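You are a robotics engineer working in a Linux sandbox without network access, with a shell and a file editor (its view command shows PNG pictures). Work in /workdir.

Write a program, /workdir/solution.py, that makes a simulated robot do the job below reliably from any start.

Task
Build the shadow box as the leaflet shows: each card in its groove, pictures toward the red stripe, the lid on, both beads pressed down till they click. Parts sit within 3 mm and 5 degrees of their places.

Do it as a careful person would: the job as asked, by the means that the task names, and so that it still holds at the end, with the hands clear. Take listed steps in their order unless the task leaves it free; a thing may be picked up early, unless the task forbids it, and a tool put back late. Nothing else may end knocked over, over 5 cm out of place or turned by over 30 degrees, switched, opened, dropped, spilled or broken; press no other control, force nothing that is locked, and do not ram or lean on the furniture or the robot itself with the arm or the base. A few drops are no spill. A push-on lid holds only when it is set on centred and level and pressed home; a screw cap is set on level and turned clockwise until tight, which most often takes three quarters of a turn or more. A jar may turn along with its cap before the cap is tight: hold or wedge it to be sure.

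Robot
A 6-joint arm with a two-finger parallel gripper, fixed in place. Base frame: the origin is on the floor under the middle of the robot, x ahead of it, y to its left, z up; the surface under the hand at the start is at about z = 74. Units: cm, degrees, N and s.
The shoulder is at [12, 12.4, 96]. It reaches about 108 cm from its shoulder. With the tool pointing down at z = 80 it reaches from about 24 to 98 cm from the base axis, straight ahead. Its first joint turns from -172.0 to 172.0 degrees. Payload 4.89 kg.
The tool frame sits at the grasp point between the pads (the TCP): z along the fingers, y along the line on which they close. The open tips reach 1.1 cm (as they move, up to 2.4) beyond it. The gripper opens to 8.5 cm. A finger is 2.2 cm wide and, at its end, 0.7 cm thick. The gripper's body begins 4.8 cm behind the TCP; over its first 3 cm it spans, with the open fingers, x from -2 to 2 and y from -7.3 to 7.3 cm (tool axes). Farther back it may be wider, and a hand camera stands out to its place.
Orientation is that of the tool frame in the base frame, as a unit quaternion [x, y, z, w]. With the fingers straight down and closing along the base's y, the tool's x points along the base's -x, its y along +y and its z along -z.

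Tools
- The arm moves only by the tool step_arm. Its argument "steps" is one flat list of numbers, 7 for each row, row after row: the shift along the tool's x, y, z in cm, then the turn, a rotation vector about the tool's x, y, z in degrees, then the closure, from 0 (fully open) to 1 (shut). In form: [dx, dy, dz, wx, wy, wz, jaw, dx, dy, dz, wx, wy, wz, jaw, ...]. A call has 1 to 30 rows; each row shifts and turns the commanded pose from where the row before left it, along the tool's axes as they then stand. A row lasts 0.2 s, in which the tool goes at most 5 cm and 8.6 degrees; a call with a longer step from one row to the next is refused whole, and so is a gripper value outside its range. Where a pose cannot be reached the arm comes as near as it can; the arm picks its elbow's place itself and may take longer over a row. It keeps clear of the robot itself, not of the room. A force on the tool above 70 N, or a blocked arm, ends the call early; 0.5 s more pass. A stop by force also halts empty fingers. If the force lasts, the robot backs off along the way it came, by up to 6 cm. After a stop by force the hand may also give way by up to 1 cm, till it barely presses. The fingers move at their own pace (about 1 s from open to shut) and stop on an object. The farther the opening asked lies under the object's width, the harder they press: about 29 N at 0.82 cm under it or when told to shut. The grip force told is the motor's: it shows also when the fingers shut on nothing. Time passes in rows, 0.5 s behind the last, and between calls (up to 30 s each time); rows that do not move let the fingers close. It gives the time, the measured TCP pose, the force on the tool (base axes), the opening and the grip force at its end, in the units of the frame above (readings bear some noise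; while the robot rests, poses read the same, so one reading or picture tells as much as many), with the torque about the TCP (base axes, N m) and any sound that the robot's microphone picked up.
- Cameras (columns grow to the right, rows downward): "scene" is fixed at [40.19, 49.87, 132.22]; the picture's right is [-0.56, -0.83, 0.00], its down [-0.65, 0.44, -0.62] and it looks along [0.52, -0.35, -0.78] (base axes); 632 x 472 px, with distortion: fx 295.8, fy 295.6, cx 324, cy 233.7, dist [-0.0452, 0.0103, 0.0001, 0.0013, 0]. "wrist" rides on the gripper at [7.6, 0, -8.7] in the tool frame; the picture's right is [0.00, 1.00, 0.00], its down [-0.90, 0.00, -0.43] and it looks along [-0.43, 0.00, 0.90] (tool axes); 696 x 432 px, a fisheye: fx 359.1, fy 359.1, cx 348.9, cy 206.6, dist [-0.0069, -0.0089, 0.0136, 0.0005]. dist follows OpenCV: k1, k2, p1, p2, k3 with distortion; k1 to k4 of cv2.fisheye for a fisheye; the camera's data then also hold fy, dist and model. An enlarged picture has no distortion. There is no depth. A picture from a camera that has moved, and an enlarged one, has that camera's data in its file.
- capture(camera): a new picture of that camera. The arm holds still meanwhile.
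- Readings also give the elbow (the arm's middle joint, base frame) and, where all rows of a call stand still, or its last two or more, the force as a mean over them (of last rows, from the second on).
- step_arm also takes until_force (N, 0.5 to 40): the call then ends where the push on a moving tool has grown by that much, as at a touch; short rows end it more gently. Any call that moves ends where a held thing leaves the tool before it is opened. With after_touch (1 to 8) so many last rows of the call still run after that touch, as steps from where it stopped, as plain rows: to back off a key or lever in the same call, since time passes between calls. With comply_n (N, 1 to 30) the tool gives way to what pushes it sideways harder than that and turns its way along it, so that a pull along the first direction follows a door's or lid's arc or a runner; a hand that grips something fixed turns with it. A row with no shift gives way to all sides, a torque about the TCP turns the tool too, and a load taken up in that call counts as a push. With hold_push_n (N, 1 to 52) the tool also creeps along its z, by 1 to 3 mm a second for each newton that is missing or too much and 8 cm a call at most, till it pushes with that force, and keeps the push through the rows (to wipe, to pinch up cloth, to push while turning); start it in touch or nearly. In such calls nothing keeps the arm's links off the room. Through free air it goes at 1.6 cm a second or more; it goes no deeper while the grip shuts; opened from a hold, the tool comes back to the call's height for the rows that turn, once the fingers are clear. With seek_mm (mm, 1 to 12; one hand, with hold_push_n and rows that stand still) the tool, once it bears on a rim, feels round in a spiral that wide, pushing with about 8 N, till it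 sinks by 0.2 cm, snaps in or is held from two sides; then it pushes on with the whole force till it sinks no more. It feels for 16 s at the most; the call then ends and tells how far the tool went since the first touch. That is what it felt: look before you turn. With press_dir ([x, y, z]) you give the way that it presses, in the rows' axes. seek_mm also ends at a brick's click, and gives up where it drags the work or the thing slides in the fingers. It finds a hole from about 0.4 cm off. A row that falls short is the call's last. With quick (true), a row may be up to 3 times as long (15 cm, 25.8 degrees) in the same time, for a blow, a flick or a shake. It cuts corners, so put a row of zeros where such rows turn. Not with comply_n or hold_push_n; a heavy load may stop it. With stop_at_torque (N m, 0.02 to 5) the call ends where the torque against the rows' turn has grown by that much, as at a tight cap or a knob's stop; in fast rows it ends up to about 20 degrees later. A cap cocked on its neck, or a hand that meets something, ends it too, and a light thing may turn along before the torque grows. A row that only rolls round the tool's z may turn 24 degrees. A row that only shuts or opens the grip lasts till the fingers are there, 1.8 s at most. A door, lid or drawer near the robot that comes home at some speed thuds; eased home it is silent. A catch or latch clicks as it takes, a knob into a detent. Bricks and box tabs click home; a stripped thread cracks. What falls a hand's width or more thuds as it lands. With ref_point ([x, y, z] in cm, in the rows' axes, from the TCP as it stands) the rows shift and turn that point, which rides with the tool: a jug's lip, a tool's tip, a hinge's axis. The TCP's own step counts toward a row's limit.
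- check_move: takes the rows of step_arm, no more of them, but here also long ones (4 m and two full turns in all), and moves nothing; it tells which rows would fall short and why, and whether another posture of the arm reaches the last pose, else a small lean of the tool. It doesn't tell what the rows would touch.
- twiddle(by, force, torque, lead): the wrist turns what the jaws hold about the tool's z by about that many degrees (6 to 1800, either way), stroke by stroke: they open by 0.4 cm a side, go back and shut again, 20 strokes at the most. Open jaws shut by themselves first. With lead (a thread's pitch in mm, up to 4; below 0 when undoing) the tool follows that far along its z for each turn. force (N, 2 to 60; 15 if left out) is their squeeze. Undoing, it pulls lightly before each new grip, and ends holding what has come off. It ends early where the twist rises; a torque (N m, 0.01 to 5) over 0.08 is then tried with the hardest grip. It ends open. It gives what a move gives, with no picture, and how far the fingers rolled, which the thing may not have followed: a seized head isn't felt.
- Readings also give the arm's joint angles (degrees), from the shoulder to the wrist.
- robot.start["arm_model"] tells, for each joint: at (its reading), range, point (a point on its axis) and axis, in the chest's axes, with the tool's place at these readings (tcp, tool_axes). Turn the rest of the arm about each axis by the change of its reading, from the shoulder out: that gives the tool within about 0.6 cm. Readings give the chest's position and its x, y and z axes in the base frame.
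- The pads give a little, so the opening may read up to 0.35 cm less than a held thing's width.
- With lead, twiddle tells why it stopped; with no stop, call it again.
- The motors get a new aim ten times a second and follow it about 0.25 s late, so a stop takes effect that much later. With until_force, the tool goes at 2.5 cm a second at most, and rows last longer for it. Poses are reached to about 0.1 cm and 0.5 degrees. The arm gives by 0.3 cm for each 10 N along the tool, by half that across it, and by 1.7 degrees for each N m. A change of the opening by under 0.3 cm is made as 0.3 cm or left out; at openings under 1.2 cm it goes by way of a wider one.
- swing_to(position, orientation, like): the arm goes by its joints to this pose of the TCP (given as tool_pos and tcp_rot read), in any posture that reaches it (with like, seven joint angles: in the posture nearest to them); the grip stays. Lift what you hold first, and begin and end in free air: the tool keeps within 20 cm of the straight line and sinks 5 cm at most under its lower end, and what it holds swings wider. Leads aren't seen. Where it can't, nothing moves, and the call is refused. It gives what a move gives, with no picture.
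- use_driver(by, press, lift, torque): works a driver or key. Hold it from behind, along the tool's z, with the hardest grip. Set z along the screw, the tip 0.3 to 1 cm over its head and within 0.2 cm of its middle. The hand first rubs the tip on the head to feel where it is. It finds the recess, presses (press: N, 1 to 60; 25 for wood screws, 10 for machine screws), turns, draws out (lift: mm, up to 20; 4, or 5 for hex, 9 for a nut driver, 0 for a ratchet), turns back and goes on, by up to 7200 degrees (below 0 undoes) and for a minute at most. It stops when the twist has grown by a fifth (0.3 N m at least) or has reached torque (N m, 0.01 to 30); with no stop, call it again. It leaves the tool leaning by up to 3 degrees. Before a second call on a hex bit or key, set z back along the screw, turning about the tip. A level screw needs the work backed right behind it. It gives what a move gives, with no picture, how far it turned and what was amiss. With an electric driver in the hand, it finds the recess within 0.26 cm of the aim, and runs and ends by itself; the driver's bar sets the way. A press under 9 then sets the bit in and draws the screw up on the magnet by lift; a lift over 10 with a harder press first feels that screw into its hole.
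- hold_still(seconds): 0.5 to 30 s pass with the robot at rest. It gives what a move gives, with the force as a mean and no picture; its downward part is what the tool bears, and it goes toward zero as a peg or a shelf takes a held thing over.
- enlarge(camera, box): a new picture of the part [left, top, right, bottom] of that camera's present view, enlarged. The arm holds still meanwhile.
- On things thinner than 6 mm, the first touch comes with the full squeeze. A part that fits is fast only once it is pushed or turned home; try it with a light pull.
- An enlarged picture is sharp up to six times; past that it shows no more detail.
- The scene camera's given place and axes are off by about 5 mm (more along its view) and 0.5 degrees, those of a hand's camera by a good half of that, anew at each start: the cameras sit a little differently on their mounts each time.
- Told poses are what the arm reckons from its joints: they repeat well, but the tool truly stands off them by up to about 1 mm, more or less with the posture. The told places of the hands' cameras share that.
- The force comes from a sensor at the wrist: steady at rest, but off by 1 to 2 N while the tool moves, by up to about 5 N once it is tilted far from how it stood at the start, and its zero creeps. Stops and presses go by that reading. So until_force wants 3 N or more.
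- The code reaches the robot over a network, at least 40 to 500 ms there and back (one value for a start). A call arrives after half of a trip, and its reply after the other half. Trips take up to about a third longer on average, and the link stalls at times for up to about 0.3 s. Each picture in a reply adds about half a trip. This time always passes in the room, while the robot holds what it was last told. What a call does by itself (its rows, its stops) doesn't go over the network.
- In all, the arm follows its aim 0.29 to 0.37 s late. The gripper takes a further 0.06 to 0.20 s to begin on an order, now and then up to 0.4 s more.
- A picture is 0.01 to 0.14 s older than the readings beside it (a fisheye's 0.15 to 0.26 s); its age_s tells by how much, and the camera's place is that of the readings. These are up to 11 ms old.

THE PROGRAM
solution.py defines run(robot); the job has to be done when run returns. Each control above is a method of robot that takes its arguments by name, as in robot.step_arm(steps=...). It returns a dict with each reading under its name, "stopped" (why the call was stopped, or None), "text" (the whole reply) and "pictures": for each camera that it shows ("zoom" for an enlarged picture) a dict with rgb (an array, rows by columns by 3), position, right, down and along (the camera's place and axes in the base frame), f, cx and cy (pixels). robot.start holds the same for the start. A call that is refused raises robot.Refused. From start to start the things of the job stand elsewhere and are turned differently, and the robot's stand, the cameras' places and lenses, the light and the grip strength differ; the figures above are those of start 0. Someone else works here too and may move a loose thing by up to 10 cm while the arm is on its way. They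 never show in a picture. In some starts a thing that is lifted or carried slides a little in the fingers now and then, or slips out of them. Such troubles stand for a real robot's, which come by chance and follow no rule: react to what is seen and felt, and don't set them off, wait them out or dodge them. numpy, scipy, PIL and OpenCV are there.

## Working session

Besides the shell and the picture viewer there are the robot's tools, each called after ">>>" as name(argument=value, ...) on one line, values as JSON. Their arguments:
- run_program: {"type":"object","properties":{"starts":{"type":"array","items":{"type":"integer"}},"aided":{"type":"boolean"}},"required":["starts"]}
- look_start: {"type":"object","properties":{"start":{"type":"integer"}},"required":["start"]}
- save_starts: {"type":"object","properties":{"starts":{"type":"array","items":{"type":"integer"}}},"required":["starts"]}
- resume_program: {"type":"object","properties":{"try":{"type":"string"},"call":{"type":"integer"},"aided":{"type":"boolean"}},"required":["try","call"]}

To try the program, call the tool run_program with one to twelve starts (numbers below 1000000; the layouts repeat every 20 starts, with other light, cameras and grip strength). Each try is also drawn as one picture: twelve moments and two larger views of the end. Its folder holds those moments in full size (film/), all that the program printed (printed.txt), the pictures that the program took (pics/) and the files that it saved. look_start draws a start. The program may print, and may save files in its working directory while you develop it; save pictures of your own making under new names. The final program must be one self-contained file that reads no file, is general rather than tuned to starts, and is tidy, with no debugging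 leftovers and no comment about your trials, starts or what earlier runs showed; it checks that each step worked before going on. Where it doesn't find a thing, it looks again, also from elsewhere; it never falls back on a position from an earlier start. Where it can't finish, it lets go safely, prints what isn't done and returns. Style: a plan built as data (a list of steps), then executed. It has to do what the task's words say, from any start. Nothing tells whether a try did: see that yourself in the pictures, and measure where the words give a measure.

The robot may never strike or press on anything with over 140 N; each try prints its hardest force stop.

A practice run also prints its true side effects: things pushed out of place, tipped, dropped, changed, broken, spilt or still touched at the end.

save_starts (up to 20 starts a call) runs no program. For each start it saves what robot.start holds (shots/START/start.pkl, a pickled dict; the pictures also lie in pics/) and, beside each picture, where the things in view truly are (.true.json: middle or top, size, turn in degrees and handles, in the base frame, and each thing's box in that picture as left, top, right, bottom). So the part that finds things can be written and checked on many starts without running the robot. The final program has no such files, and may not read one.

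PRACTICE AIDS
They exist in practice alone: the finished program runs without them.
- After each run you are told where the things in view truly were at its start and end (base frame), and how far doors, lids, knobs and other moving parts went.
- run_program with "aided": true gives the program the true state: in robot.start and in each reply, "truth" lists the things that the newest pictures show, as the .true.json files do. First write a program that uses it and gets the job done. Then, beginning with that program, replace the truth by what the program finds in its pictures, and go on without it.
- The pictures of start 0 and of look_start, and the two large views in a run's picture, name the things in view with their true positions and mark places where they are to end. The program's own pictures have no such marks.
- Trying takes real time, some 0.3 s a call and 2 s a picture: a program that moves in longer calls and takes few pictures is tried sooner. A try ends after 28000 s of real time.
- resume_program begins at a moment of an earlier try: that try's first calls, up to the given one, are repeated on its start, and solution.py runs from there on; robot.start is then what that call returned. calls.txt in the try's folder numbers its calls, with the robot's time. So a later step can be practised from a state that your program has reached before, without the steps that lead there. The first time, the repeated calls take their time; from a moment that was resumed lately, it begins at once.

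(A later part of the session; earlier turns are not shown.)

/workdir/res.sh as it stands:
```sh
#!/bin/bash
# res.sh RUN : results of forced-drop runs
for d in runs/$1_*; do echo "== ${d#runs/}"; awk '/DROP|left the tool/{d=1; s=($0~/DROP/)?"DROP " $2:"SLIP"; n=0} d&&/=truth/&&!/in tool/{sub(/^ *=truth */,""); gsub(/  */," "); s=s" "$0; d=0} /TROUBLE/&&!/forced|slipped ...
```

>>> run_program(starts=[1,2,7,11,13,19], aided=true)

```text
start 1: the program ran to its end; ended at 1006 s after 399 calls; force stops 0; side effects: none; picture: runs/025_start1/film.png
truly, at the start (base frame, cm): yellow sunset card middle [71.5, 67.0, 80.1], turned -90.0 degrees; purple hill card middle [71.5, 20.0, 80.1], turned -90.0 degrees; red town card middle [62.5, 59.0, 80.1], turned -90.0 degrees; green tree card middle [62.5, 20.0, 80.1], turned -90.0 degrees; blue river card middle [53.5, 56.0, 80.1], turned -90.0 degrees; cream arch card middle [53.5, 20.0, 80.1], turned -90.0 degrees; slotted lid middle [63.1, 0.4, 76.6], turned 176.0 degrees; red end bead middle [71.1, 50.2, 76.1], turned 83.0 degrees; red end bead middle [48.9, 50.6, 75.0], turned -86.0 degrees; grooved case middle [60.0, 38.0, 81.8], turned -90.0 degrees; shadow box project board middle [63.0, 38.0, 75.7], turned -90.0 degrees
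truly, at the end (base frame, cm): purple hill card middle [63.0, 37.8, 81.7], turned -91.0 degrees; red town card middle [67.5, 58.5, 77.6], turned -90.0 degrees; green tree card middle [62.5, 20.0, 80.1], turned -90.0 degrees; blue river card middle [53.5, 56.0, 80.1], turned -90.0 degrees; cream arch card middle [53.5, 20.0, 80.1], turned -90.0 degrees; slotted lid middle [63.1, 0.4, 76.6], turned 176.0 degrees; red end bead middle [71.1, 50.2, 76.1], turned 83.0 degrees; red end bead middle [48.9, 50.6, 75.0], turned -86.0 degrees; grooved case middle [60.1, 37.9, 81.8], turned -91.0 degrees; shadow box project board middle [63.0, 38.0, 75.7], turned -90.0 degrees; shadow box leaflet middle [87.8, 44.6, 87.3], turned -87.0 degrees

start 2: the program ran to its end; ended at 1949 s after 746 calls; force stops 0; side effects: none; picture: runs/025_start2/film.png
truly, at the start (base frame, cm): yellow sunset card middle [71.5, 57.0, 80.1], turned -90.0 degrees; purple hill card middle [71.5, 10.0, 80.1], turned -90.0 degrees; red town card middle [62.5, 49.0, 80.1], turned -90.0 degrees; green tree card middle [62.5, 10.0, 80.1], turned -90.0 degrees; blue river card middle [53.5, 46.0, 80.1], turned -90.0 degrees; cream arch card middle [53.5, 10.0, 80.1], turned -90.0 degrees; slotted lid middle [71.1, -8.5, 76.6], turned 157.0 degrees; red end bead middle [44.0, 38.1, 74.9], turned 87.0 degrees; red end bead middle [70.7, 44.4, 76.1], turned 163.0 degrees
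truly, at the end (base frame, cm): yellow sunset card middle [64.8, 27.9, 81.7], turned -90.0 degrees; purple hill card middle [62.9, 27.9, 81.7], turned -90.0 degrees; red town card middle [57.8, 43.3, 78.7], turned -77.0 degrees; green tree card middle [62.5, 10.0, 80.1], turned -90.0 degrees; blue river card middle [53.4, 46.0, 80.1], turned -90.0 degrees; cream arch card middle [53.5, 10.0, 80.1], turned -90.0 degrees; slotted lid middle [71.1, -8.5, 76.6], turned 157.0 degrees; red end bead middle [44.0, 38.1, 74.9], turned 87.0 degrees; red end bead middle [70.7, 44.4, 76.1], turned 163.0 degrees; grooved case middle [60.0, 28.0, 81.8], turned -90.0 degrees; shadow box project board middle [63.0, 28.0, 75.7], turned -90.0 degrees; shadow box leaflet middle [90.6, 35.9, 87.3], turned -86.0 degrees

start 7: the program ran to its end; ended at 1909 s after 731 calls; force stops 0; side effects: none; picture: runs/025_start7/film.png
truly, at the start (base frame, cm): yellow sunset card middle [66.5, 57.0, 80.1], turned -90.0 degrees; purple hill card middle [66.5, 10.0, 80.1], turned -90.0 degrees; red town card middle [57.5, 49.0, 80.1], turned -90.0 degrees; green tree card middle [57.5, 10.0, 80.1], turned -90.0 degrees; blue river card middle [48.5, 46.0, 80.1], turned -90.0 degrees; cream arch card middle [48.5, 10.0, 80.1], turned -90.0 degrees; slotted lid middle [60.5, -14.2, 76.6], turned -56.0 degrees; red end bead middle [54.3, 56.3, 76.1], turned 60.0 degrees; grooved case middle [55.0, 28.0, 81.8], turned -90.0 degrees; shadow box project board middle [58.0, 28.0, 75.7], turned -90.0 degrees
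truly, at the end (base frame, cm): yellow sunset card middle [58.9, 27.8, 81.7], turned -89.0 degrees; purple hill card middle [56.9, 27.9, 81.7], turned -89.0 degrees; red town card middle [55.0, 27.7, 81.7], turned -89.0 degrees; green tree card middle [53.2, 27.7, 81.7], turned -89.0 degrees; blue river card middle [51.3, 27.7, 81.7], turned -89.0 degrees; cream arch card middle [49.4, 27.7, 81.7], turned -89.0 degrees; slotted lid middle [60.6, -14.2, 76.6], turned -55.0 degrees; red end bead middle [53.0, 56.1, 76.1], turned 61.0 degrees; red end bead middle [72.9, 67.7, 75.0], turned 117.0 degrees; grooved case middle [54.1, 27.8, 81.8], turned -89.0 degrees; shadow box project board middle [57.1, 27.9, 75.7], turned -89.0 degrees; shadow box leaflet middle [76.8, 43.0, 88.0], turned -105.0 degrees

start 11: the program ran to its end; ended at 711 s after 371 calls; force stops 0; side effects: none; picture: runs/025_start11/film.png
truly, at the start (base frame, cm): yellow sunset card middle [66.5, 62.0, 80.1], turned -90.0 degrees; purple hill card middle [66.5, 15.0, 80.1], turned -90.0 degrees; red town card middle [57.5, 54.0, 80.1], turned -90.0 degrees; green tree card middle [57.5, 15.0, 80.1], turned -90.0 degrees; blue river card middle [48.5, 51.0, 80.1], turned -90.0 degrees; cream arch card middle [48.5, 15.0, 80.1], turned -90.0 degrees; slotted lid middle [59.4, -10.1, 76.5], turned 0.0 degrees; red end bead middle [62.7, 65.5, 76.1], turned -55.0 degrees; red end bead middle [46.2, 60.2, 76.1], turned -125.0 degrees; grooved case middle [55.0, 33.0, 81.8], turned -90.0 degrees; shadow box project board middle [58.0, 33.0, 75.7], turned -90.0 degrees; shadow box leaflet middle [85.2, 27.1, 87.3], turned -94.0 degrees
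truly, at the end (base frame, cm): yellow sunset card middle [59.7, 33.0, 81.7], turned -90.0 degrees; purple hill card middle [57.7, 33.1, 81.7], turned -91.0 degrees; red town card middle [55.8, 33.1, 81.7], turned -90.0 degrees; green tree card middle [53.9, 33.1, 81.7], turned -90.0 degrees; blue river card middle [52.0, 33.0, 81.7], turned -90.0 degrees; cream arch card middle [50.1, 33.0, 81.7], turned -91.0 degrees; slotted lid middle [59.4, -10.1, 76.5], turned 0.0 degrees; red end bead middle [62.7, 65.5, 76.1], turned -55.0 degrees; red end bead middle [46.2, 60.2, 76.1], turned -125.0 degrees; grooved case middle [54.9, 33.1, 81.8], turned -90.0 degrees; shadow box project board middle [58.0, 33.0, 75.7], turned -90.0 degrees; shadow box leaflet middle [85.2, 27.1, 87.3], turned -94.0 degrees

start 13: the program ran to its end; ended at 1154 s after 548 calls; force stops 0; side effects: none; picture: runs/025_start13/film.png
truly, at the start (base frame, cm): yellow sunset card middle [87.3, -20.9, 80.1], turned -135.0 degrees; purple hill card middle [54.1, -54.1, 80.1], turned -135.0 degrees; red town card middle [75.3, -20.2, 80.1], turned -135.0 degrees; green tree card middle [47.7, -47.7, 80.1], turned -135.0 degrees; blue river card middle [66.8, -15.9, 80.1], turned -135.0 degrees; cream arch card middle [41.4, -41.4, 80.1], turned -135.0 degrees; slotted lid middle [33.2, -64.5, 76.6], turned 115.0 degrees; red end bead middle [69.2, -17.3, 76.1], turned -71.0 degrees; red end bead middle [51.4, -18.6, 75.0], turned -126.0 degrees; grooved case middle [58.7, -33.2, 81.8], turned -135.0 degrees; shadow box project board middle [60.8, -35.4, 75.7], turned -135.0 degrees
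truly, at the end (base frame, cm): yellow sunset card middle [62.1, -36.7, 81.7], turned -135.0 degrees; purple hill card middle [60.7, -35.3, 81.7], turned -135.0 degrees; red town card middle [59.4, -33.8, 81.7], turned -135.0 degrees; green tree card middle [58.0, -32.5, 81.7], turned -135.0 degrees; blue river card middle [56.7, -31.2, 81.7], turned -135.0 degrees; cream arch card middle [55.4, -29.8, 81.7], turned -135.0 degrees; slotted lid middle [33.2, -64.5, 76.6], turned 115.0 degrees; red end bead middle [69.2, -17.3, 76.1], turned -71.0 degrees; red end bead middle [51.4, -18.6, 75.0], turned -126.0 degrees; grooved case middle [58.7, -33.2, 81.8], turned -135.0 degrees; shadow box project board middle [60.8, -35.4, 75.7], turned -135.0 degrees; shadow box leaflet middle [81.6, -54.8, 87.3], turned -134.0 degrees

start 19: the program ran to its end; ended at 1236 s after 553 calls; force stops 0; side effects: none; picture: runs/025_start19/film.png
truly, at the start (base frame, cm): yellow sunset card middle [66.5, 57.0, 80.1], turned -90.0 degrees; purple hill card middle [66.5, 10.0, 80.1], turned -90.0 degrees; red town card middle [57.5, 49.0, 80.1], turned -90.0 degrees; green tree card middle [57.5, 10.0, 80.1], turned -90.0 degrees; blue river card middle [48.5, 46.0, 80.1], turned -90.0 degrees; cream arch card middle [48.5, 10.0, 80.1], turned -90.0 degrees; slotted lid middle [65.2, -8.1, 76.6], turned 59.0 degrees; red end bead middle [47.1, 60.2, 76.1], turned 142.0 degrees; red end bead middle [40.3, 49.7, 75.0], turned -54.0 degrees; grooved case middle [55.0, 28.0, 81.8], turned -90.0 degrees
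truly, at the end (base frame, cm): yellow sunset card middle [59.7, 27.9, 81.7], turned -90.0 degrees; purple hill card middle [57.8, 28.0, 81.7], turned -90.0 degrees; red town card middle [55.9, 28.0, 81.7], turned -90.0 degrees; green tree card middle [54.0, 28.0, 81.7], turned -90.0 degrees; blue river card middle [52.1, 28.0, 81.7], turned -90.0 degrees; cream arch card middle [50.3, 28.0, 81.7], turned -90.0 degrees; slotted lid middle [65.2, -8.1, 76.6], turned 59.0 degrees; red end bead middle [47.1, 60.2, 76.1], turned 142.0 degrees; red end bead middle [40.3, 49.7, 75.0], turned -54.0 degrees; grooved case middle [55.0, 28.0, 81.8], turned -90.0 degrees; shadow box project board middle [58.0, 28.0, 75.7], turned -90.0 degrees; shadow box leaflet middle [85.1, 37.5, 87.3], turned -88.0 degrees
```

```bash
cd /workdir && ./res.sh 025
```

```text
== 025_start1
DROP yellow yellow sunse [ 7.19 29.12 4.48] -90.00 66 -> True 
DROP purple purple hill [ 11.77 -18.7 5.08] -90.00 0 -> True 
DROP red red town car [ 7.56 20.57 2.58] -90.00 90 -> False ; there is no way to take it; there is no way to take it; there is no way to take it; there is no way to take it; there is no way to take it; there is no way to take it; 
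== 025_start11
DROP yellow yellow sunse [11.67 29.42 5.04] -90.00 0 -> True 
DROP purple purple hill [2.95 0.13 6.64] -90.00 0 -> True 
DROP red red town car [ 2.65 20.13 5.04] -90.00 0 -> True 
DROP green green tree c [ 2.67 -18.17 5.04] -90.00 0 -> True 
DROP blue green tree c [-0.9 0.14 6.64] -91.00 0 -> True 
DROP cream cream arch c [ -6.29 -18.56 5.04] -90.00 0 -> True 
== 025_start13
DROP yellow yellow sunse [6.54 8.09 5.05] -134.00 3 -> True 
DROP purple purple hill [ 6.17 -6.5 8.05] -132.00 4 -> True 
DROP red red town car [ 2.96 21.15 5.05] -135.00 0 -> True 
DROP green green tree c [ -3.21 -18.82 5.25] -45.00 90 -> True 
DROP blue blue river c [-6.08 18.12 5.05] -135.00 0 -> True 
DROP cream cream arch c [-4.53 -0.03 6.65] -135.00 0 -> True 
== 025_start19
DROP yellow yellow sunse [ 7.02 12.21 5.02] -90.00 8 -> True 
DROP purple purple hill [ 3.02 -0.04 6.62] -90.00 0 -> True 
DROP red red town car [-2.6 24.38 5.22] -178.00 90 -> True ; it isn't where it was
DROP green green tree c [ 2.61 -18.26 5.02] -90.00 0 -> True 
DROP blue blue river c [-2.75 -0.06 6.63] -90.00 0 -> True 
DROP cream cream arch c [ -0.59 -18.57 2.53] -90.00 90 -> True 
== 025_start2
DROP yellow yellow sunse [ 6.75 10.55 5.11] -90.00 6 -> True ; the hand was stopped on its way; the hand was stopped on its way; the hand was stopped on its way; it isn't where it was
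DROP purple purple hill [11.45 -6.81 1.51] -93.00 90 -> True 
DROP red red town car [-2.05 15.22 3.71] -77.00 75 -> False ; the hand can't get there; the hand can't get there; the hand can't get there; the hand can't get there; the hand can't get there; the hand can't get there; the hand can
== 025_start7
DROP yellow yellow sunse [11.45 28.92 5.06] -90.00 0 -> True 
SLIP shadow box l [22.38 14.89 12.96] -105.00 3 -> True 
DROP red red town car [ 0.76 1.09 13.26] -89.00 45 -> True 
DROP green green tree c [ 2.49 -18.82 5.06] -90.00 0 -> True 
DROP blue blue river c [ 1.64 20.6 1.36] -6.00 104 -> True 
DROP cream cream arch c [-4.78 0.06 6.66] -89.00 0 -> True ; it is caught
```

```bash
cd /workdir && ls && wc -l src/*.py
```

```text
brief.sh
build.sh
dev
mont.py
old
pics
res.sh
runs
shots
show.sh
solution.py
src
start0
tab.py
   85 src/00_head.py
  155 src/10_geometry.py
  123 src/20_models.py
  444 src/30_vision.py
  162 src/50_arm.py
  283 src/55_bench.py
  440 src/60_job.py
 1692 total
```

```bash
cd /workdir && cat show.sh brief.sh res.sh build.sh; ls -d */ ; ls runs 2>/dev/null | tail; cat dev/drops.py
```

```text
#!/bin/bash
# show.sh run from-pattern [n]
awk -v p="$2" '$0~p{f=1} f' /workdir/runs/$1/log.txt | grep -v "^ *\.pic" | sed 's/  */ /g; s/\[ /[/g; s/ \]/]/g; s/-0\. /0 /g; s/-0\.\]/0]/g; s/ 0\. / 0 /g' | cut -c1-${4:-170} | head -${3:-60}
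#!/bin/bash
# brief.sh run from-pattern [n]
./show.sh $1 "$2" 5000 200 | grep -E "DROP|=truth|choose_grasp|TROUBLE|<spot|RESULT|>drag|>put_card|>take|Traceback|Error|left the" | grep -v "in tool.*\] 0$" | sed 's/ card//; s/\[call \([0-9]*\)[^]]*\]/@\1/; s/ line [0-9]*//; s/^ *//' | cut -c1-${4:-150} | head -${3:-60}
#!/bin/bash
# res.sh RUN : results of forced-drop runs
for d in runs/$1_*; do echo "== ${d#runs/}"; awk '/DROP|left the tool/{d=1; s=($0~/DROP/)?"DROP " $2:"SLIP"; n=0} d&&/=truth/&&!/in tool/{sub(/^ *=truth */,""); gsub(/  */," "); s=s" "$0; d=0} /TROUBLE/&&!/forced|slipped/{t=$0; sub(/.*TROUBLE /,"",t); sub(/ \[call.*/,"",t); tr=tr"; "t} /Traceback/{print "EXC"} /RESULT/{if(s!=""||tr!="")print s, "->", $NF, tr; s=""; tr=""; d=0}' $d/log.txt | cut -c1-230; done
#!/bin/bash
cd /workdir; cat src/*.py > dev/sol.py; cp dev/sol.py solution.py
for f in "$@"; do cat dev/$f.py >> solution.py; done
dev/
old/
pics/
runs/
shots/
src/
start0/
024_start15
024_start3
024_start6
024_start9
025_start1
025_start11
025_start13
025_start19
025_start2
025_start7


# ======== forced drops with real recovery (test only)
_rng = [None]; _dropped = set(); _budget = {}
_ttg = Bench.try_to_go
def _drop_go(job, target):
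    part, arm = job.held, job.arm
    kind = part and ('card' if part.shape is CARD else 'lid' if part.shape is LID else 'bead')
    if not part or id(part) in _dropped or kind not in DROP_KINDS: return _ttg(job, target)
    rng = _rng[0] = _rng[0] or np.random.default_rng(int(abs(arm.robot.start['pictures']['scene']['position'][0]) * 1e5) % 100000 + SEED)
    way = job.way(arm.pose, arm.joints, target, arm.opening, load=part.points(job.in_hand)[::4])
    if not way: return False
    path = way[0]
    if id(part) not in _budget: _budget[id(part)] = rng.uniform(*{'card': (0.15, 1), "lid": (0.6, 1.3), 'bead': (0.2, 1)}[kind]) * len(path)
    if _budget[id(part)] > len(path):
        _budget[id(part)] -= len(path); return _ttg(job, target)
    _dropped.add(id(part)); n = max(1, int(_budget[id(part)])); op = 1 - (arm.opening + 1.1) / 8.5
    rows = [[*step_between(A, B), 1.0 if i < n - 2 else op] for i, (A, B) in enumerate(zip([arm.pose] + path, path[:n + 3]))]
    for i in range(0, len(rows), 30): arm.reading = arm.robot.step_arm(steps=np.ravel(rows[i:i + 30]).tolist())
    log('DROP', part, n, len(path), job.held_pose())
    arm.open_to(arm.opening + 0.3); arm.rise(4)
    raise Trouble('forced drop')
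Bench.try_to_go = _drop_go
def _run(robot):
    job = Job(robot); job.carry_out(*PLAN[0])
    last = max(i for i, step in enumerate(PLAN) if any(k in step[1] for k in DROP_KINDS))
    for step in PLAN[1:last + 1]:
        ok = job.carry_out(*step); log("RESULT", step[1], ok)
        if not ok: break
DROP_KINDS, SEED = ("card",), 2
ATTEMPTS = 9
import builtins as _b
print = lambda *a, **k: _b.print(*a, **k) if 'file' in k else None
```

```bash
cd /workdir && cat src/00_head.py src/10_geometry.py src/20_models.py
```

```text
"""Builds the shadow box: six cards into their grooves, the lid on, both beads pressed home.

Lengths are in cm, angles in degrees, poses are 4 x 4 matrices. The kit's frame has its origin on the
board under the middle of the case, x away from the red stripe, y to the left and z up. A card's frame
has its origin in the card's middle, x toward its top edge and z out of its picture.
"""
from collections import namedtuple
from contextlib import suppress
from copy import copy
from functools import cached_property, lru_cache
from itertools import dropwhile, islice, permutations, product

import cv2
import numpy as np
from numpy.linalg import inv, norm
from scipy.optimize import least_squares
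from scipy.spatial.transform import Rotation

# The leaflet's steps. Grooves count from the back; pegs are left (1) and right (-1).
PLAN = [
    ("survey", "case"),
    ("insert_card", "yellow sunset card", 0),
    ("insert_card", "purple hill card", 1),
    ("insert_card", "red town card", 2),
    ("insert_card", "green tree card", 3),
    ("insert_card", "blue river card", 4),
    ("insert_card", "cream arch card", 5),
    ("put_lid_on", "lid"),
    ("press_bead_on", "first bead", 1),
    ("press_bead_on", "second bead", -1),
]
ATTEMPTS = 12

# ---------------------------------------------------------------- the kit's and the hand's measures

TABLE_Z = 74.0
BOARD_THICKNESS = 1.05
BOARD = (-9.5, 15.5, -42.0, 42.0)
WORK_LIMIT_BACK, WORK_LIMIT_RIGHT = 43.0, -64.0
CASE_HALF = (6.2, 8.1)
CASE_FLOOR, CASE_TOP = 1.6, 11.8
GROOVE_PITCH = 1.9
PEG_Y, PEG_TOP = 7.3, 13.4
STANDS = [(11.5, 29.0), (11.5, -18.0), (2.5, 21.0), (2.5, -18.0), (-6.5, 18.0), (-6.5, -18.0)]
STAND_HEIGHT = 2.4
CARD_HALF, CARD_THICKNESS = (5.0, 6.4), 0.2
LID_THICKNESS, KNOB_RADIUS, KNOB_TOP = 0.6, 1.1, 3.1
KNOB_PROFILE = [(2.45, 1.08), (2.8, 1.08), (3.1, 0.75)]
LEAFLET_HALF, LEAFLET_DEPTH, LEAFLET_HEIGHT = 21.0, 19.3, 26.5
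BEAD_RADIUS = 1.0
BEAD_PROFILE = [(-1.0, 0.8), (-0.71, 0.985), (0.19, 0.995), (0.75, 0.81), (1.02, 0.4), (1.05, 0.02)]

# Looks: the logarithms of red and of blue over green, less those of the board's wood, and how speckled a thing is.
LID_LOOK, BACK_LOOK, BEAD_REDNESS = (0.15, 0.0, 0.04), (-0.045, 0.1, 0.01), 0.57
CARD_LOOKS = {"yellow sunset card": (0.07, -0.6, 0.08), "purple hill card": (0.17, 0.6, 0.04),
              "red town card": (0.76, 0.11, 0.06), "green tree card": (-0.42, -0.32, 0.16),
              "blue river card": (-0.42, 0.56, 0.04), "cream arch card": (-0.02, 0.06, 0.16)}

# What tells the cards apart: the lines of their windows or prints, as (to the left, above the foot).
WINDOW = [(5.45, 5.4), (5.45, 8.8), (-5.45, 8.8), (-5.45, 5.4)]
CARD_LINES = {
    "yellow sunset card": [[(2.0, 7.7), (1.7, 8.45), (-0.3, 8.45), (-0.6, 7.85), (2.0, 7.7)],
                           [(4.4, 6.95), (4.1, 7.6), (2.1, 7.7), (1.75, 7.0), (4.4, 6.95)],
                           [(5.0, 2.85), (-5.0, 3.1)], [(5.0, 2.1), (-5.0, 2.35)]],
    "purple hill card": [WINDOW, [(5.45, 4.7), (2.75, 6.6), (1.3, 5.4), (0, 4.8), (-1.45, 5.5), (-2.75, 5.0),
                                  (-4.1, 5.8), (-5.45, 5.25)]],
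    "red town card": [WINDOW] + [[(5.45 - 1.36 * i, z), (4.77 - 1.36 * i, z + 0.6), (4.09 - 1.36 * i, z)]
                                 for i, z in enumerate((3.65, 4.15, 3.35, 4.65, 3.55, 3.95, 3.15, 3.8))],
    "green tree card": [WINDOW, [(5.0, 2.35), (4.07, 6.0), (3.15, 2.4), (-3.15, 2.4), (-4.07, 5.2), (-5.0, 2.35)]],
    "blue river card": [WINDOW, [(5.2, 1.5), (1.3, 1.5)], [(0.95, 2.1), (0, 3.8), (-0.95, 2.1)],
                        [(-1.3, 1.5), (-5.2, 1.5)]],
    "cream arch card": [[(5.45 * np.cos(a), 6.2 + 2.6 * np.sin(a)) for a in np.linspace(0, np.pi, 13)],
                        [(5.2, 0.8), (-5.2, 0.8)]],
}

SHOULDER_OFFSET = 12.7
FULL_OPENING, FULL_PUSH = 8.5, 35
TIP, PAD_HALF = 2.4, 1.1
CAMERA_PLACE, CAMERA_PITCH = (7.62, 0.0, -8.68), 25.44


class Trouble(Exception):
    """A step didn't work; it may be tried again."""


# ---------------------------------------------------------------- poses and shapes

def shift(x=0.0, y=0.0, z=0.0):
    T = np.eye(4)
    T[:3, 3] = x, y, z
    return T


def nudge(v):
    """The pose of a shift v[:3] and a rotation vector v[3:6] in degrees."""
    T = shift(*v[:3])
    T[:3, :3] = cv2.Rodrigues(np.radians(np.asarray(v[3:6], float)))[0]
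    return T


def nudges(vs):
    poses = np.tile(np.eye(4), (len(vs), 1, 1))
    poses[:, :3, 3], poses[:, :3, :3] = vs[:, :3], Rotation.from_rotvec(vs[:, 3:], degrees=True).as_matrix()
    return poses


def spin(axis, degrees):
    return nudge(degrees * np.eye(6)[3 + "xyz".index(axis)])


def step_between(A, B):
    """The six numbers v with A @ nudge(v) == B."""
    D = inv(A) @ B
    return np.r_[D[:3, 3], Rotation.from_matrix(D[:3, :3]).as_rotvec(degrees=True)]


def carry(T, points):
    return np.asarray(points, float) @ T[:3, :3].T + T[:3, 3]


def carry_all(poses, points):
    return points @ poses[:, :3, :3].transpose(0, 2, 1) + poses[:, None, :3, 3]


def unit(v):
    return v / (norm(v, axis=-1, keepdims=True) + 1e-12)


def framed(axes, position):
    """The pose with these three axes, made exactly square."""
    u, _, vt = np.linalg.svd(np.transpose(axes))
    T = shift(*position)
    T[:3, :3] = u @ vt
    return T


def pointing_down(heading, lean=0.0):
    """Fingers down and the camera's side toward `heading`; the hand leans to that side by `lean`."""
    return spin("z", heading) @ spin("x", 180) @ spin("y", -lean)


def edge_of(half, side):
    """The middle of the edge that lies `side` degrees round a rectangle of this half size, with x outward."""
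    return spin("z", side) @ shift(half[side % 180 // 90])


def heading_of(T):
    return np.degrees(np.arctan2(T[1, 0], T[0, 0]))


def tilt_of(T):
    return np.degrees(np.arccos(np.clip(T[2, 2], -1, 1)))


def near(A, B, distance, angle):
    v = step_between(A, B)
    return norm(v[:3]) < distance and norm(v[3:]) < angle


def prism(outline, axis, low, high):
    """Edges and bounding planes (normal, offset) of a convex outline drawn out along an axis."""
    n = len(outline)
    corners = np.zeros((2, n, 3))
    corners[:, :, [i for i in range(3) if i != axis]] = outline
    corners[:, :, axis] = [[min(low, high)], [max(low, high)]]
    following = np.roll(corners, -1, axis=1)
    edges = np.concatenate([np.stack(corners, 1), np.stack([corners, following], 2).reshape(-1, 2, 3)])
    along = np.eye(3)[axis]
    normals = unit(np.cross(along, following[0] - corners[0]))
    normals *= np.sign(normals[0] @ (corners[0, 0] - corners[0].mean(0)))
    normals = np.vstack([normals, along, -along])
    return edges, np.c_[normals, (corners.reshape(-1, 3) @ normals.T).max(0)]


def block(x0, x1, y0, y1, z0, z1):
    return prism([(x0, y0), (x1, y0), (x1, y1), (x0, y1)], 2, z0, z1)


def ring(x, y, z, radius, n=16):
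    a = np.linspace(0, 2 * np.pi, n + 1)
    points = np.c_[np.cos(a), np.sin(a), 0 * a] * radius / np.cos(np.pi / n) + (x, y, z)
    return np.stack([points[:-1], points[1:]], 1)


def moved_solids(T, solids):
    return [np.c_[s[:, :3] @ T[:3, :3].T, s[:, 3] + s[:, :3] @ T[:3, :3].T @ T[:3, 3]] for s in solids]


def distance_to(solids, points):
    """A lower bound of each point's distance from the nearest solid; below zero inside."""
    return np.min([(points @ s[:, :3].T - s[:, 3]).max(-1) for s in solids], axis=0)


def first_hit(eye, rays, solids):
    """How many times its length each ray from the eye runs till it enters a solid."""
    nearest = np.full(len(rays), np.inf)
    for s in solids:
        rate = rays @ s[:, :3].T
        rate[np.abs(rate) < 1e-9] = 1e-9
        t = (s[:, 3] - 0.012 - s[:, :3] @ eye) / rate
        enters, leaves = np.where(rate < 0, t, 0).max(1), np.where(rate > 0, t, np.inf).min(1)
        nearest = np.where(enters < leaves, np.minimum(nearest, enters), nearest)
    return nearest


class Shape:
    """Points along a thing's edges, and the convex solids that it is made of."""

    def __init__(self, edges, solids, spacing):
        points, tangents = [], []
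        for a, b in np.concatenate(edges):
            n = max(1, int(norm(b - a) / spacing))
            points.append(a + np.outer((np.arange(n) + 0.5) / n, b - a))
            tangents.append(np.tile(unit(b - a), (n, 1)))
        self.points, self.tangents, self.solids = np.vstack(points), np.vstack(tangents), solids

    @classmethod
    def of(cls, parts, spacing):
        return cls([p[0] for p in parts], [p[1] for p in parts], spacing)

    def joined(self, other, pose):
        both = copy(self)
        both.points = np.vstack([self.points, carry(pose, other.points)])
        both.tangents = np.vstack([self.tangents, other.tangents @ pose[:3, :3].T])
        both.solids = self.solids + moved_solids(pose, other.solids)
        return both

    def outline(self, view, pose):
        return self


class RoundShape(Shape):
    """A convex thing without edges: what a view shows of it is its outline."""

    def outline(self, view, pose):
        uv = view.pixels(carry(pose, self.points)).astype(np.float32)
        hull = self.points[cv2.convexHull(uv, returnPoints=False)[:, 0]]
        return Shape([np.stack([hull, np.roll(hull, -1, axis=0)], 1)], [], 0.1)


def case_shape():
    (wide, long), floor, top = CASE_HALF, CASE_FLOOR, CASE_TOP
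    parts = [block(-wide, wide, -long, long, 0, floor)]
    for side in (1, -1):
        wall = [(6.48, floor), (long, floor), (long, top - 0.24), (long - 0.15, top), (6.63, top), (6.48, top - 0.24)]
        parts.append(prism([(side * y, z) for y, z in wall], 0, -wide, wide))
        for i in range(-3, 4):
            a, b = np.clip(i * GROOVE_PITCH + np.array([-0.8, 0.8]), -6.15, 6.15)
            rib = [(a, floor), (b, floor), (b, top - 0.38), (b - 0.25, top), (a + 0.25, top), (a, top - 0.38)]
            parts.append(prism(rib, 1, side * 5.88, side * 6.48))
    return Shape.of(parts, 0.35)


def board_shape():
    """The board with the jaws of its stands."""
    top = STAND_HEIGHT
    jaw = np.array([(0.12, 0), (0.93, 0), (0.93, top - 0.14), (0.83, top), (0.22, top), (0.12, top - 0.14)])
    jaws = [prism(jaw * (a, 1) + (x, 0), 1, y + b * 5.2, y + b * 6.4)
            for (x, y), a, b in product(STANDS, (1, -1), (1, -1))]
    return Shape.of([block(*BOARD, -BOARD_THICKNESS, 0)] + jaws, 0.6)


def card_block():
    high, wide = CARD_HALF
    return block(-high, high, -wide, wide, -CARD_THICKNESS / 2, CARD_THICKNESS / 2)


def card_lines(lines):
    edges = [[(up - CARD_HALF[0], left, face * CARD_THICKNESS / 2) for left, up in pair]
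             for line in lines for pair in zip(line, line[1:]) for face in (1, -1)]
    return Shape([np.array(edges)], [card_block()[1]], 0.25)


def lid_shape():
    """Its origin is the middle of the underside. The knob is the last of its solids."""
    (wide, long), top = CASE_HALF, LID_THICKNESS
    edges, solids = [block(-wide, wide, -long, long, 0, top)[0]], [block(-wide, wide, -1.3, 1.3, 0, top)[1]]
    for side in (1, -1):
        edges += [block(-5, 5, side * 1.3, side * 5.6, 0, top)[0], ring(0, side * PEG_Y, top, 0.405)]
        solids += [block(side * 5, side * wide, -long, long, 0, top)[1],
                   block(-wide, wide, side * 5.6, side * long, 0, top)[1]]
    return Shape(edges, solids + [prism(ring(0, 0, 0, KNOB_RADIUS, 8)[:, 0, :2], 2, 0, KNOB_TOP)[1]], 0.25)


def bead_shape():
    """Its origin is its middle; the hole is at the bottom."""
    octagon = ring(0, 0, 0, BEAD_RADIUS - 0.05, 8)[:, 0, :2]
    return RoundShape([ring(0, 0, z, radius, 32) for z, radius in BEAD_PROFILE], [prism(octagon, 2, -1, 1)[1]], 1)


def leaflet_shape(margin):
    """Its origin is the middle of the printed face's lower edge."""
    side = [(-margin, 0), (LEAFLET_DEPTH + margin, 0), (LEAFLET_DEPTH / 2, LEAFLET_HEIGHT + 3 * margin)]
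    return Shape.of([prism(side, 1, -LEAFLET_HALF - margin, LEAFLET_HALF + margin)], 0.7)


def ground_solids():
    return [block(-200, 200, -200, 200, -50, -BOARD_THICKNESS)[1], block(*BOARD, -2, 0)[1]]


def fitting_solids():
    """The stands in the rough, and the bounds of the place of work."""
    parts = [block(WORK_LIMIT_BACK, 200, -200, 200, 0, 200), block(-20, 200, -200, WORK_LIMIT_RIGHT, 0, 200)]
    for (x, y), s in product(STANDS, (1, -1)):
        parts.append(block(x - 0.93, x + 0.93, y + s * 5.2, y + s * 6.4, 0, STAND_HEIGHT))
    return [solid for _, solid in parts]


def rough_case_shape():
    wide, long = CASE_HALF
    parts = [block(-wide, wide, -long, long, 0, CASE_FLOOR)]
    for s in (1, -1):
        parts += [block(-wide, wide, s * 5.88, s * long, 0, CASE_TOP),
                  block(-0.35, 0.35, s * PEG_Y - 0.35, s * PEG_Y + 0.35, 0, PEG_TOP)]
    return Shape.of(parts, 1)


def tip_reach(opening):
    return TIP - 1.3 * (opening / FULL_OPENING) ** 3


def finger_solids(opening):
    """What the fingers hide from the hand's camera, in the tool's frame."""
    half, tip = opening / 2, tip_reach(opening)
    solids = [block(-4, 2.4, -4, 4, -9, -4.3)[1]]
    for side in (1, -1):
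        solids += [block(-1.2, 1.2, side * (half - 0.1), side * (half + 1.5), tip - 4.2, tip + 0.1)[1],
                   block(-2.1, 2.1, side * (half - 1.2), side * (half + 3.4), -8, tip - 3.7)[1]]
    return solids


@lru_cache
def hand_balls(opening):
    """Balls (x, y, z, radius) that fill the hand, in the tool's frame."""
    half, tip, share = opening / 2, tip_reach(opening), opening / FULL_OPENING
    knuckles = np.linspace((half + 1.3, tip - 3.6), (half + 2.55, tip - 5.05), 3).tolist()
    knuckles += np.linspace(knuckles[-1], (5.55 + 0.7 * share, -6.35 - 2.4 * share), 4).tolist()
    finger = [*product((-1.1, 1.1), (half, half + 0.6), [tip], [0]),
              *product(np.linspace(-0.8, 0.8, 4), [half + 0.3], tip - np.arange(0.3, 3.7, 0.5), [0.3]),
              *product((-0.6, 0.6), [half + 0.9], tip - np.arange(1.4, 3.7, 0.7), [0.5]),
              *[(x, y, z, 0.9) for x in (-1, 1) for y, z in knuckles]]
    body = [*product((-0.7, 0.7), np.linspace(-3.6, 3.6, 5), (-6.1, -8), [1.4]),
            *product([0], [0], np.arange(-9.5, -27, -2), [4.4]),
            *product((5, 6.8, 8.6, 10.4), (-1.2, 1.2), (-8.4, -10.4, -12.4), [1.5]),
            *product([-4.5], (-1, 1), (-8, -10.5), [1.8])]
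    return np.vstack([finger, np.array(finger) * (1, -1, 1, 1), body])


CASE, LID, BEAD, LEAFLET = case_shape(), lid_shape(), bead_shape(), leaflet_shape(0)
CARD, ROUGH_CASE = Shape.of([card_block()], 0.25), rough_case_shape()
KNOB = RoundShape([ring(0, 0, z, radius, 32) for z, radius in KNOB_PROFILE], [], 1)
CLOSED_CASE = CASE.joined(LID, shift(z=CASE_TOP))
CARD_MARKS = {name: card_lines(lines) for name, lines in CARD_LINES.items()}
BARE_BOARD, BOARD_WITH_STANDS = Shape.of([block(*BOARD, -BOARD_THICKNESS, 0)], 0.8), board_shape()
FILLED_CASE = [block(-CASE_HALF[0], CASE_HALF[0], -CASE_HALF[1], CASE_HALF[1], 0, CASE_TOP - 0.3)[1]]
GROUND, FITTINGS = ground_solids(), fitting_solids()
MOUNT = shift(*CAMERA_PLACE) @ spin("y", -CAMERA_PITCH) @ spin("z", 90)
UPRIGHT = shift(z=CARD_HALF[0]) @ spin("y", -90)
BEAD_RESTS = [np.eye(4), spin("y", 180)]
BEAD_RESTS += [spin("z", heading) @ spin("y", tilt) for heading in range(0, 360, 30) for tilt in (45, 90, 148)]
FLIPS = [np.eye(4), spin("x", 180), spin("y", 180), spin("z", 180)]
```

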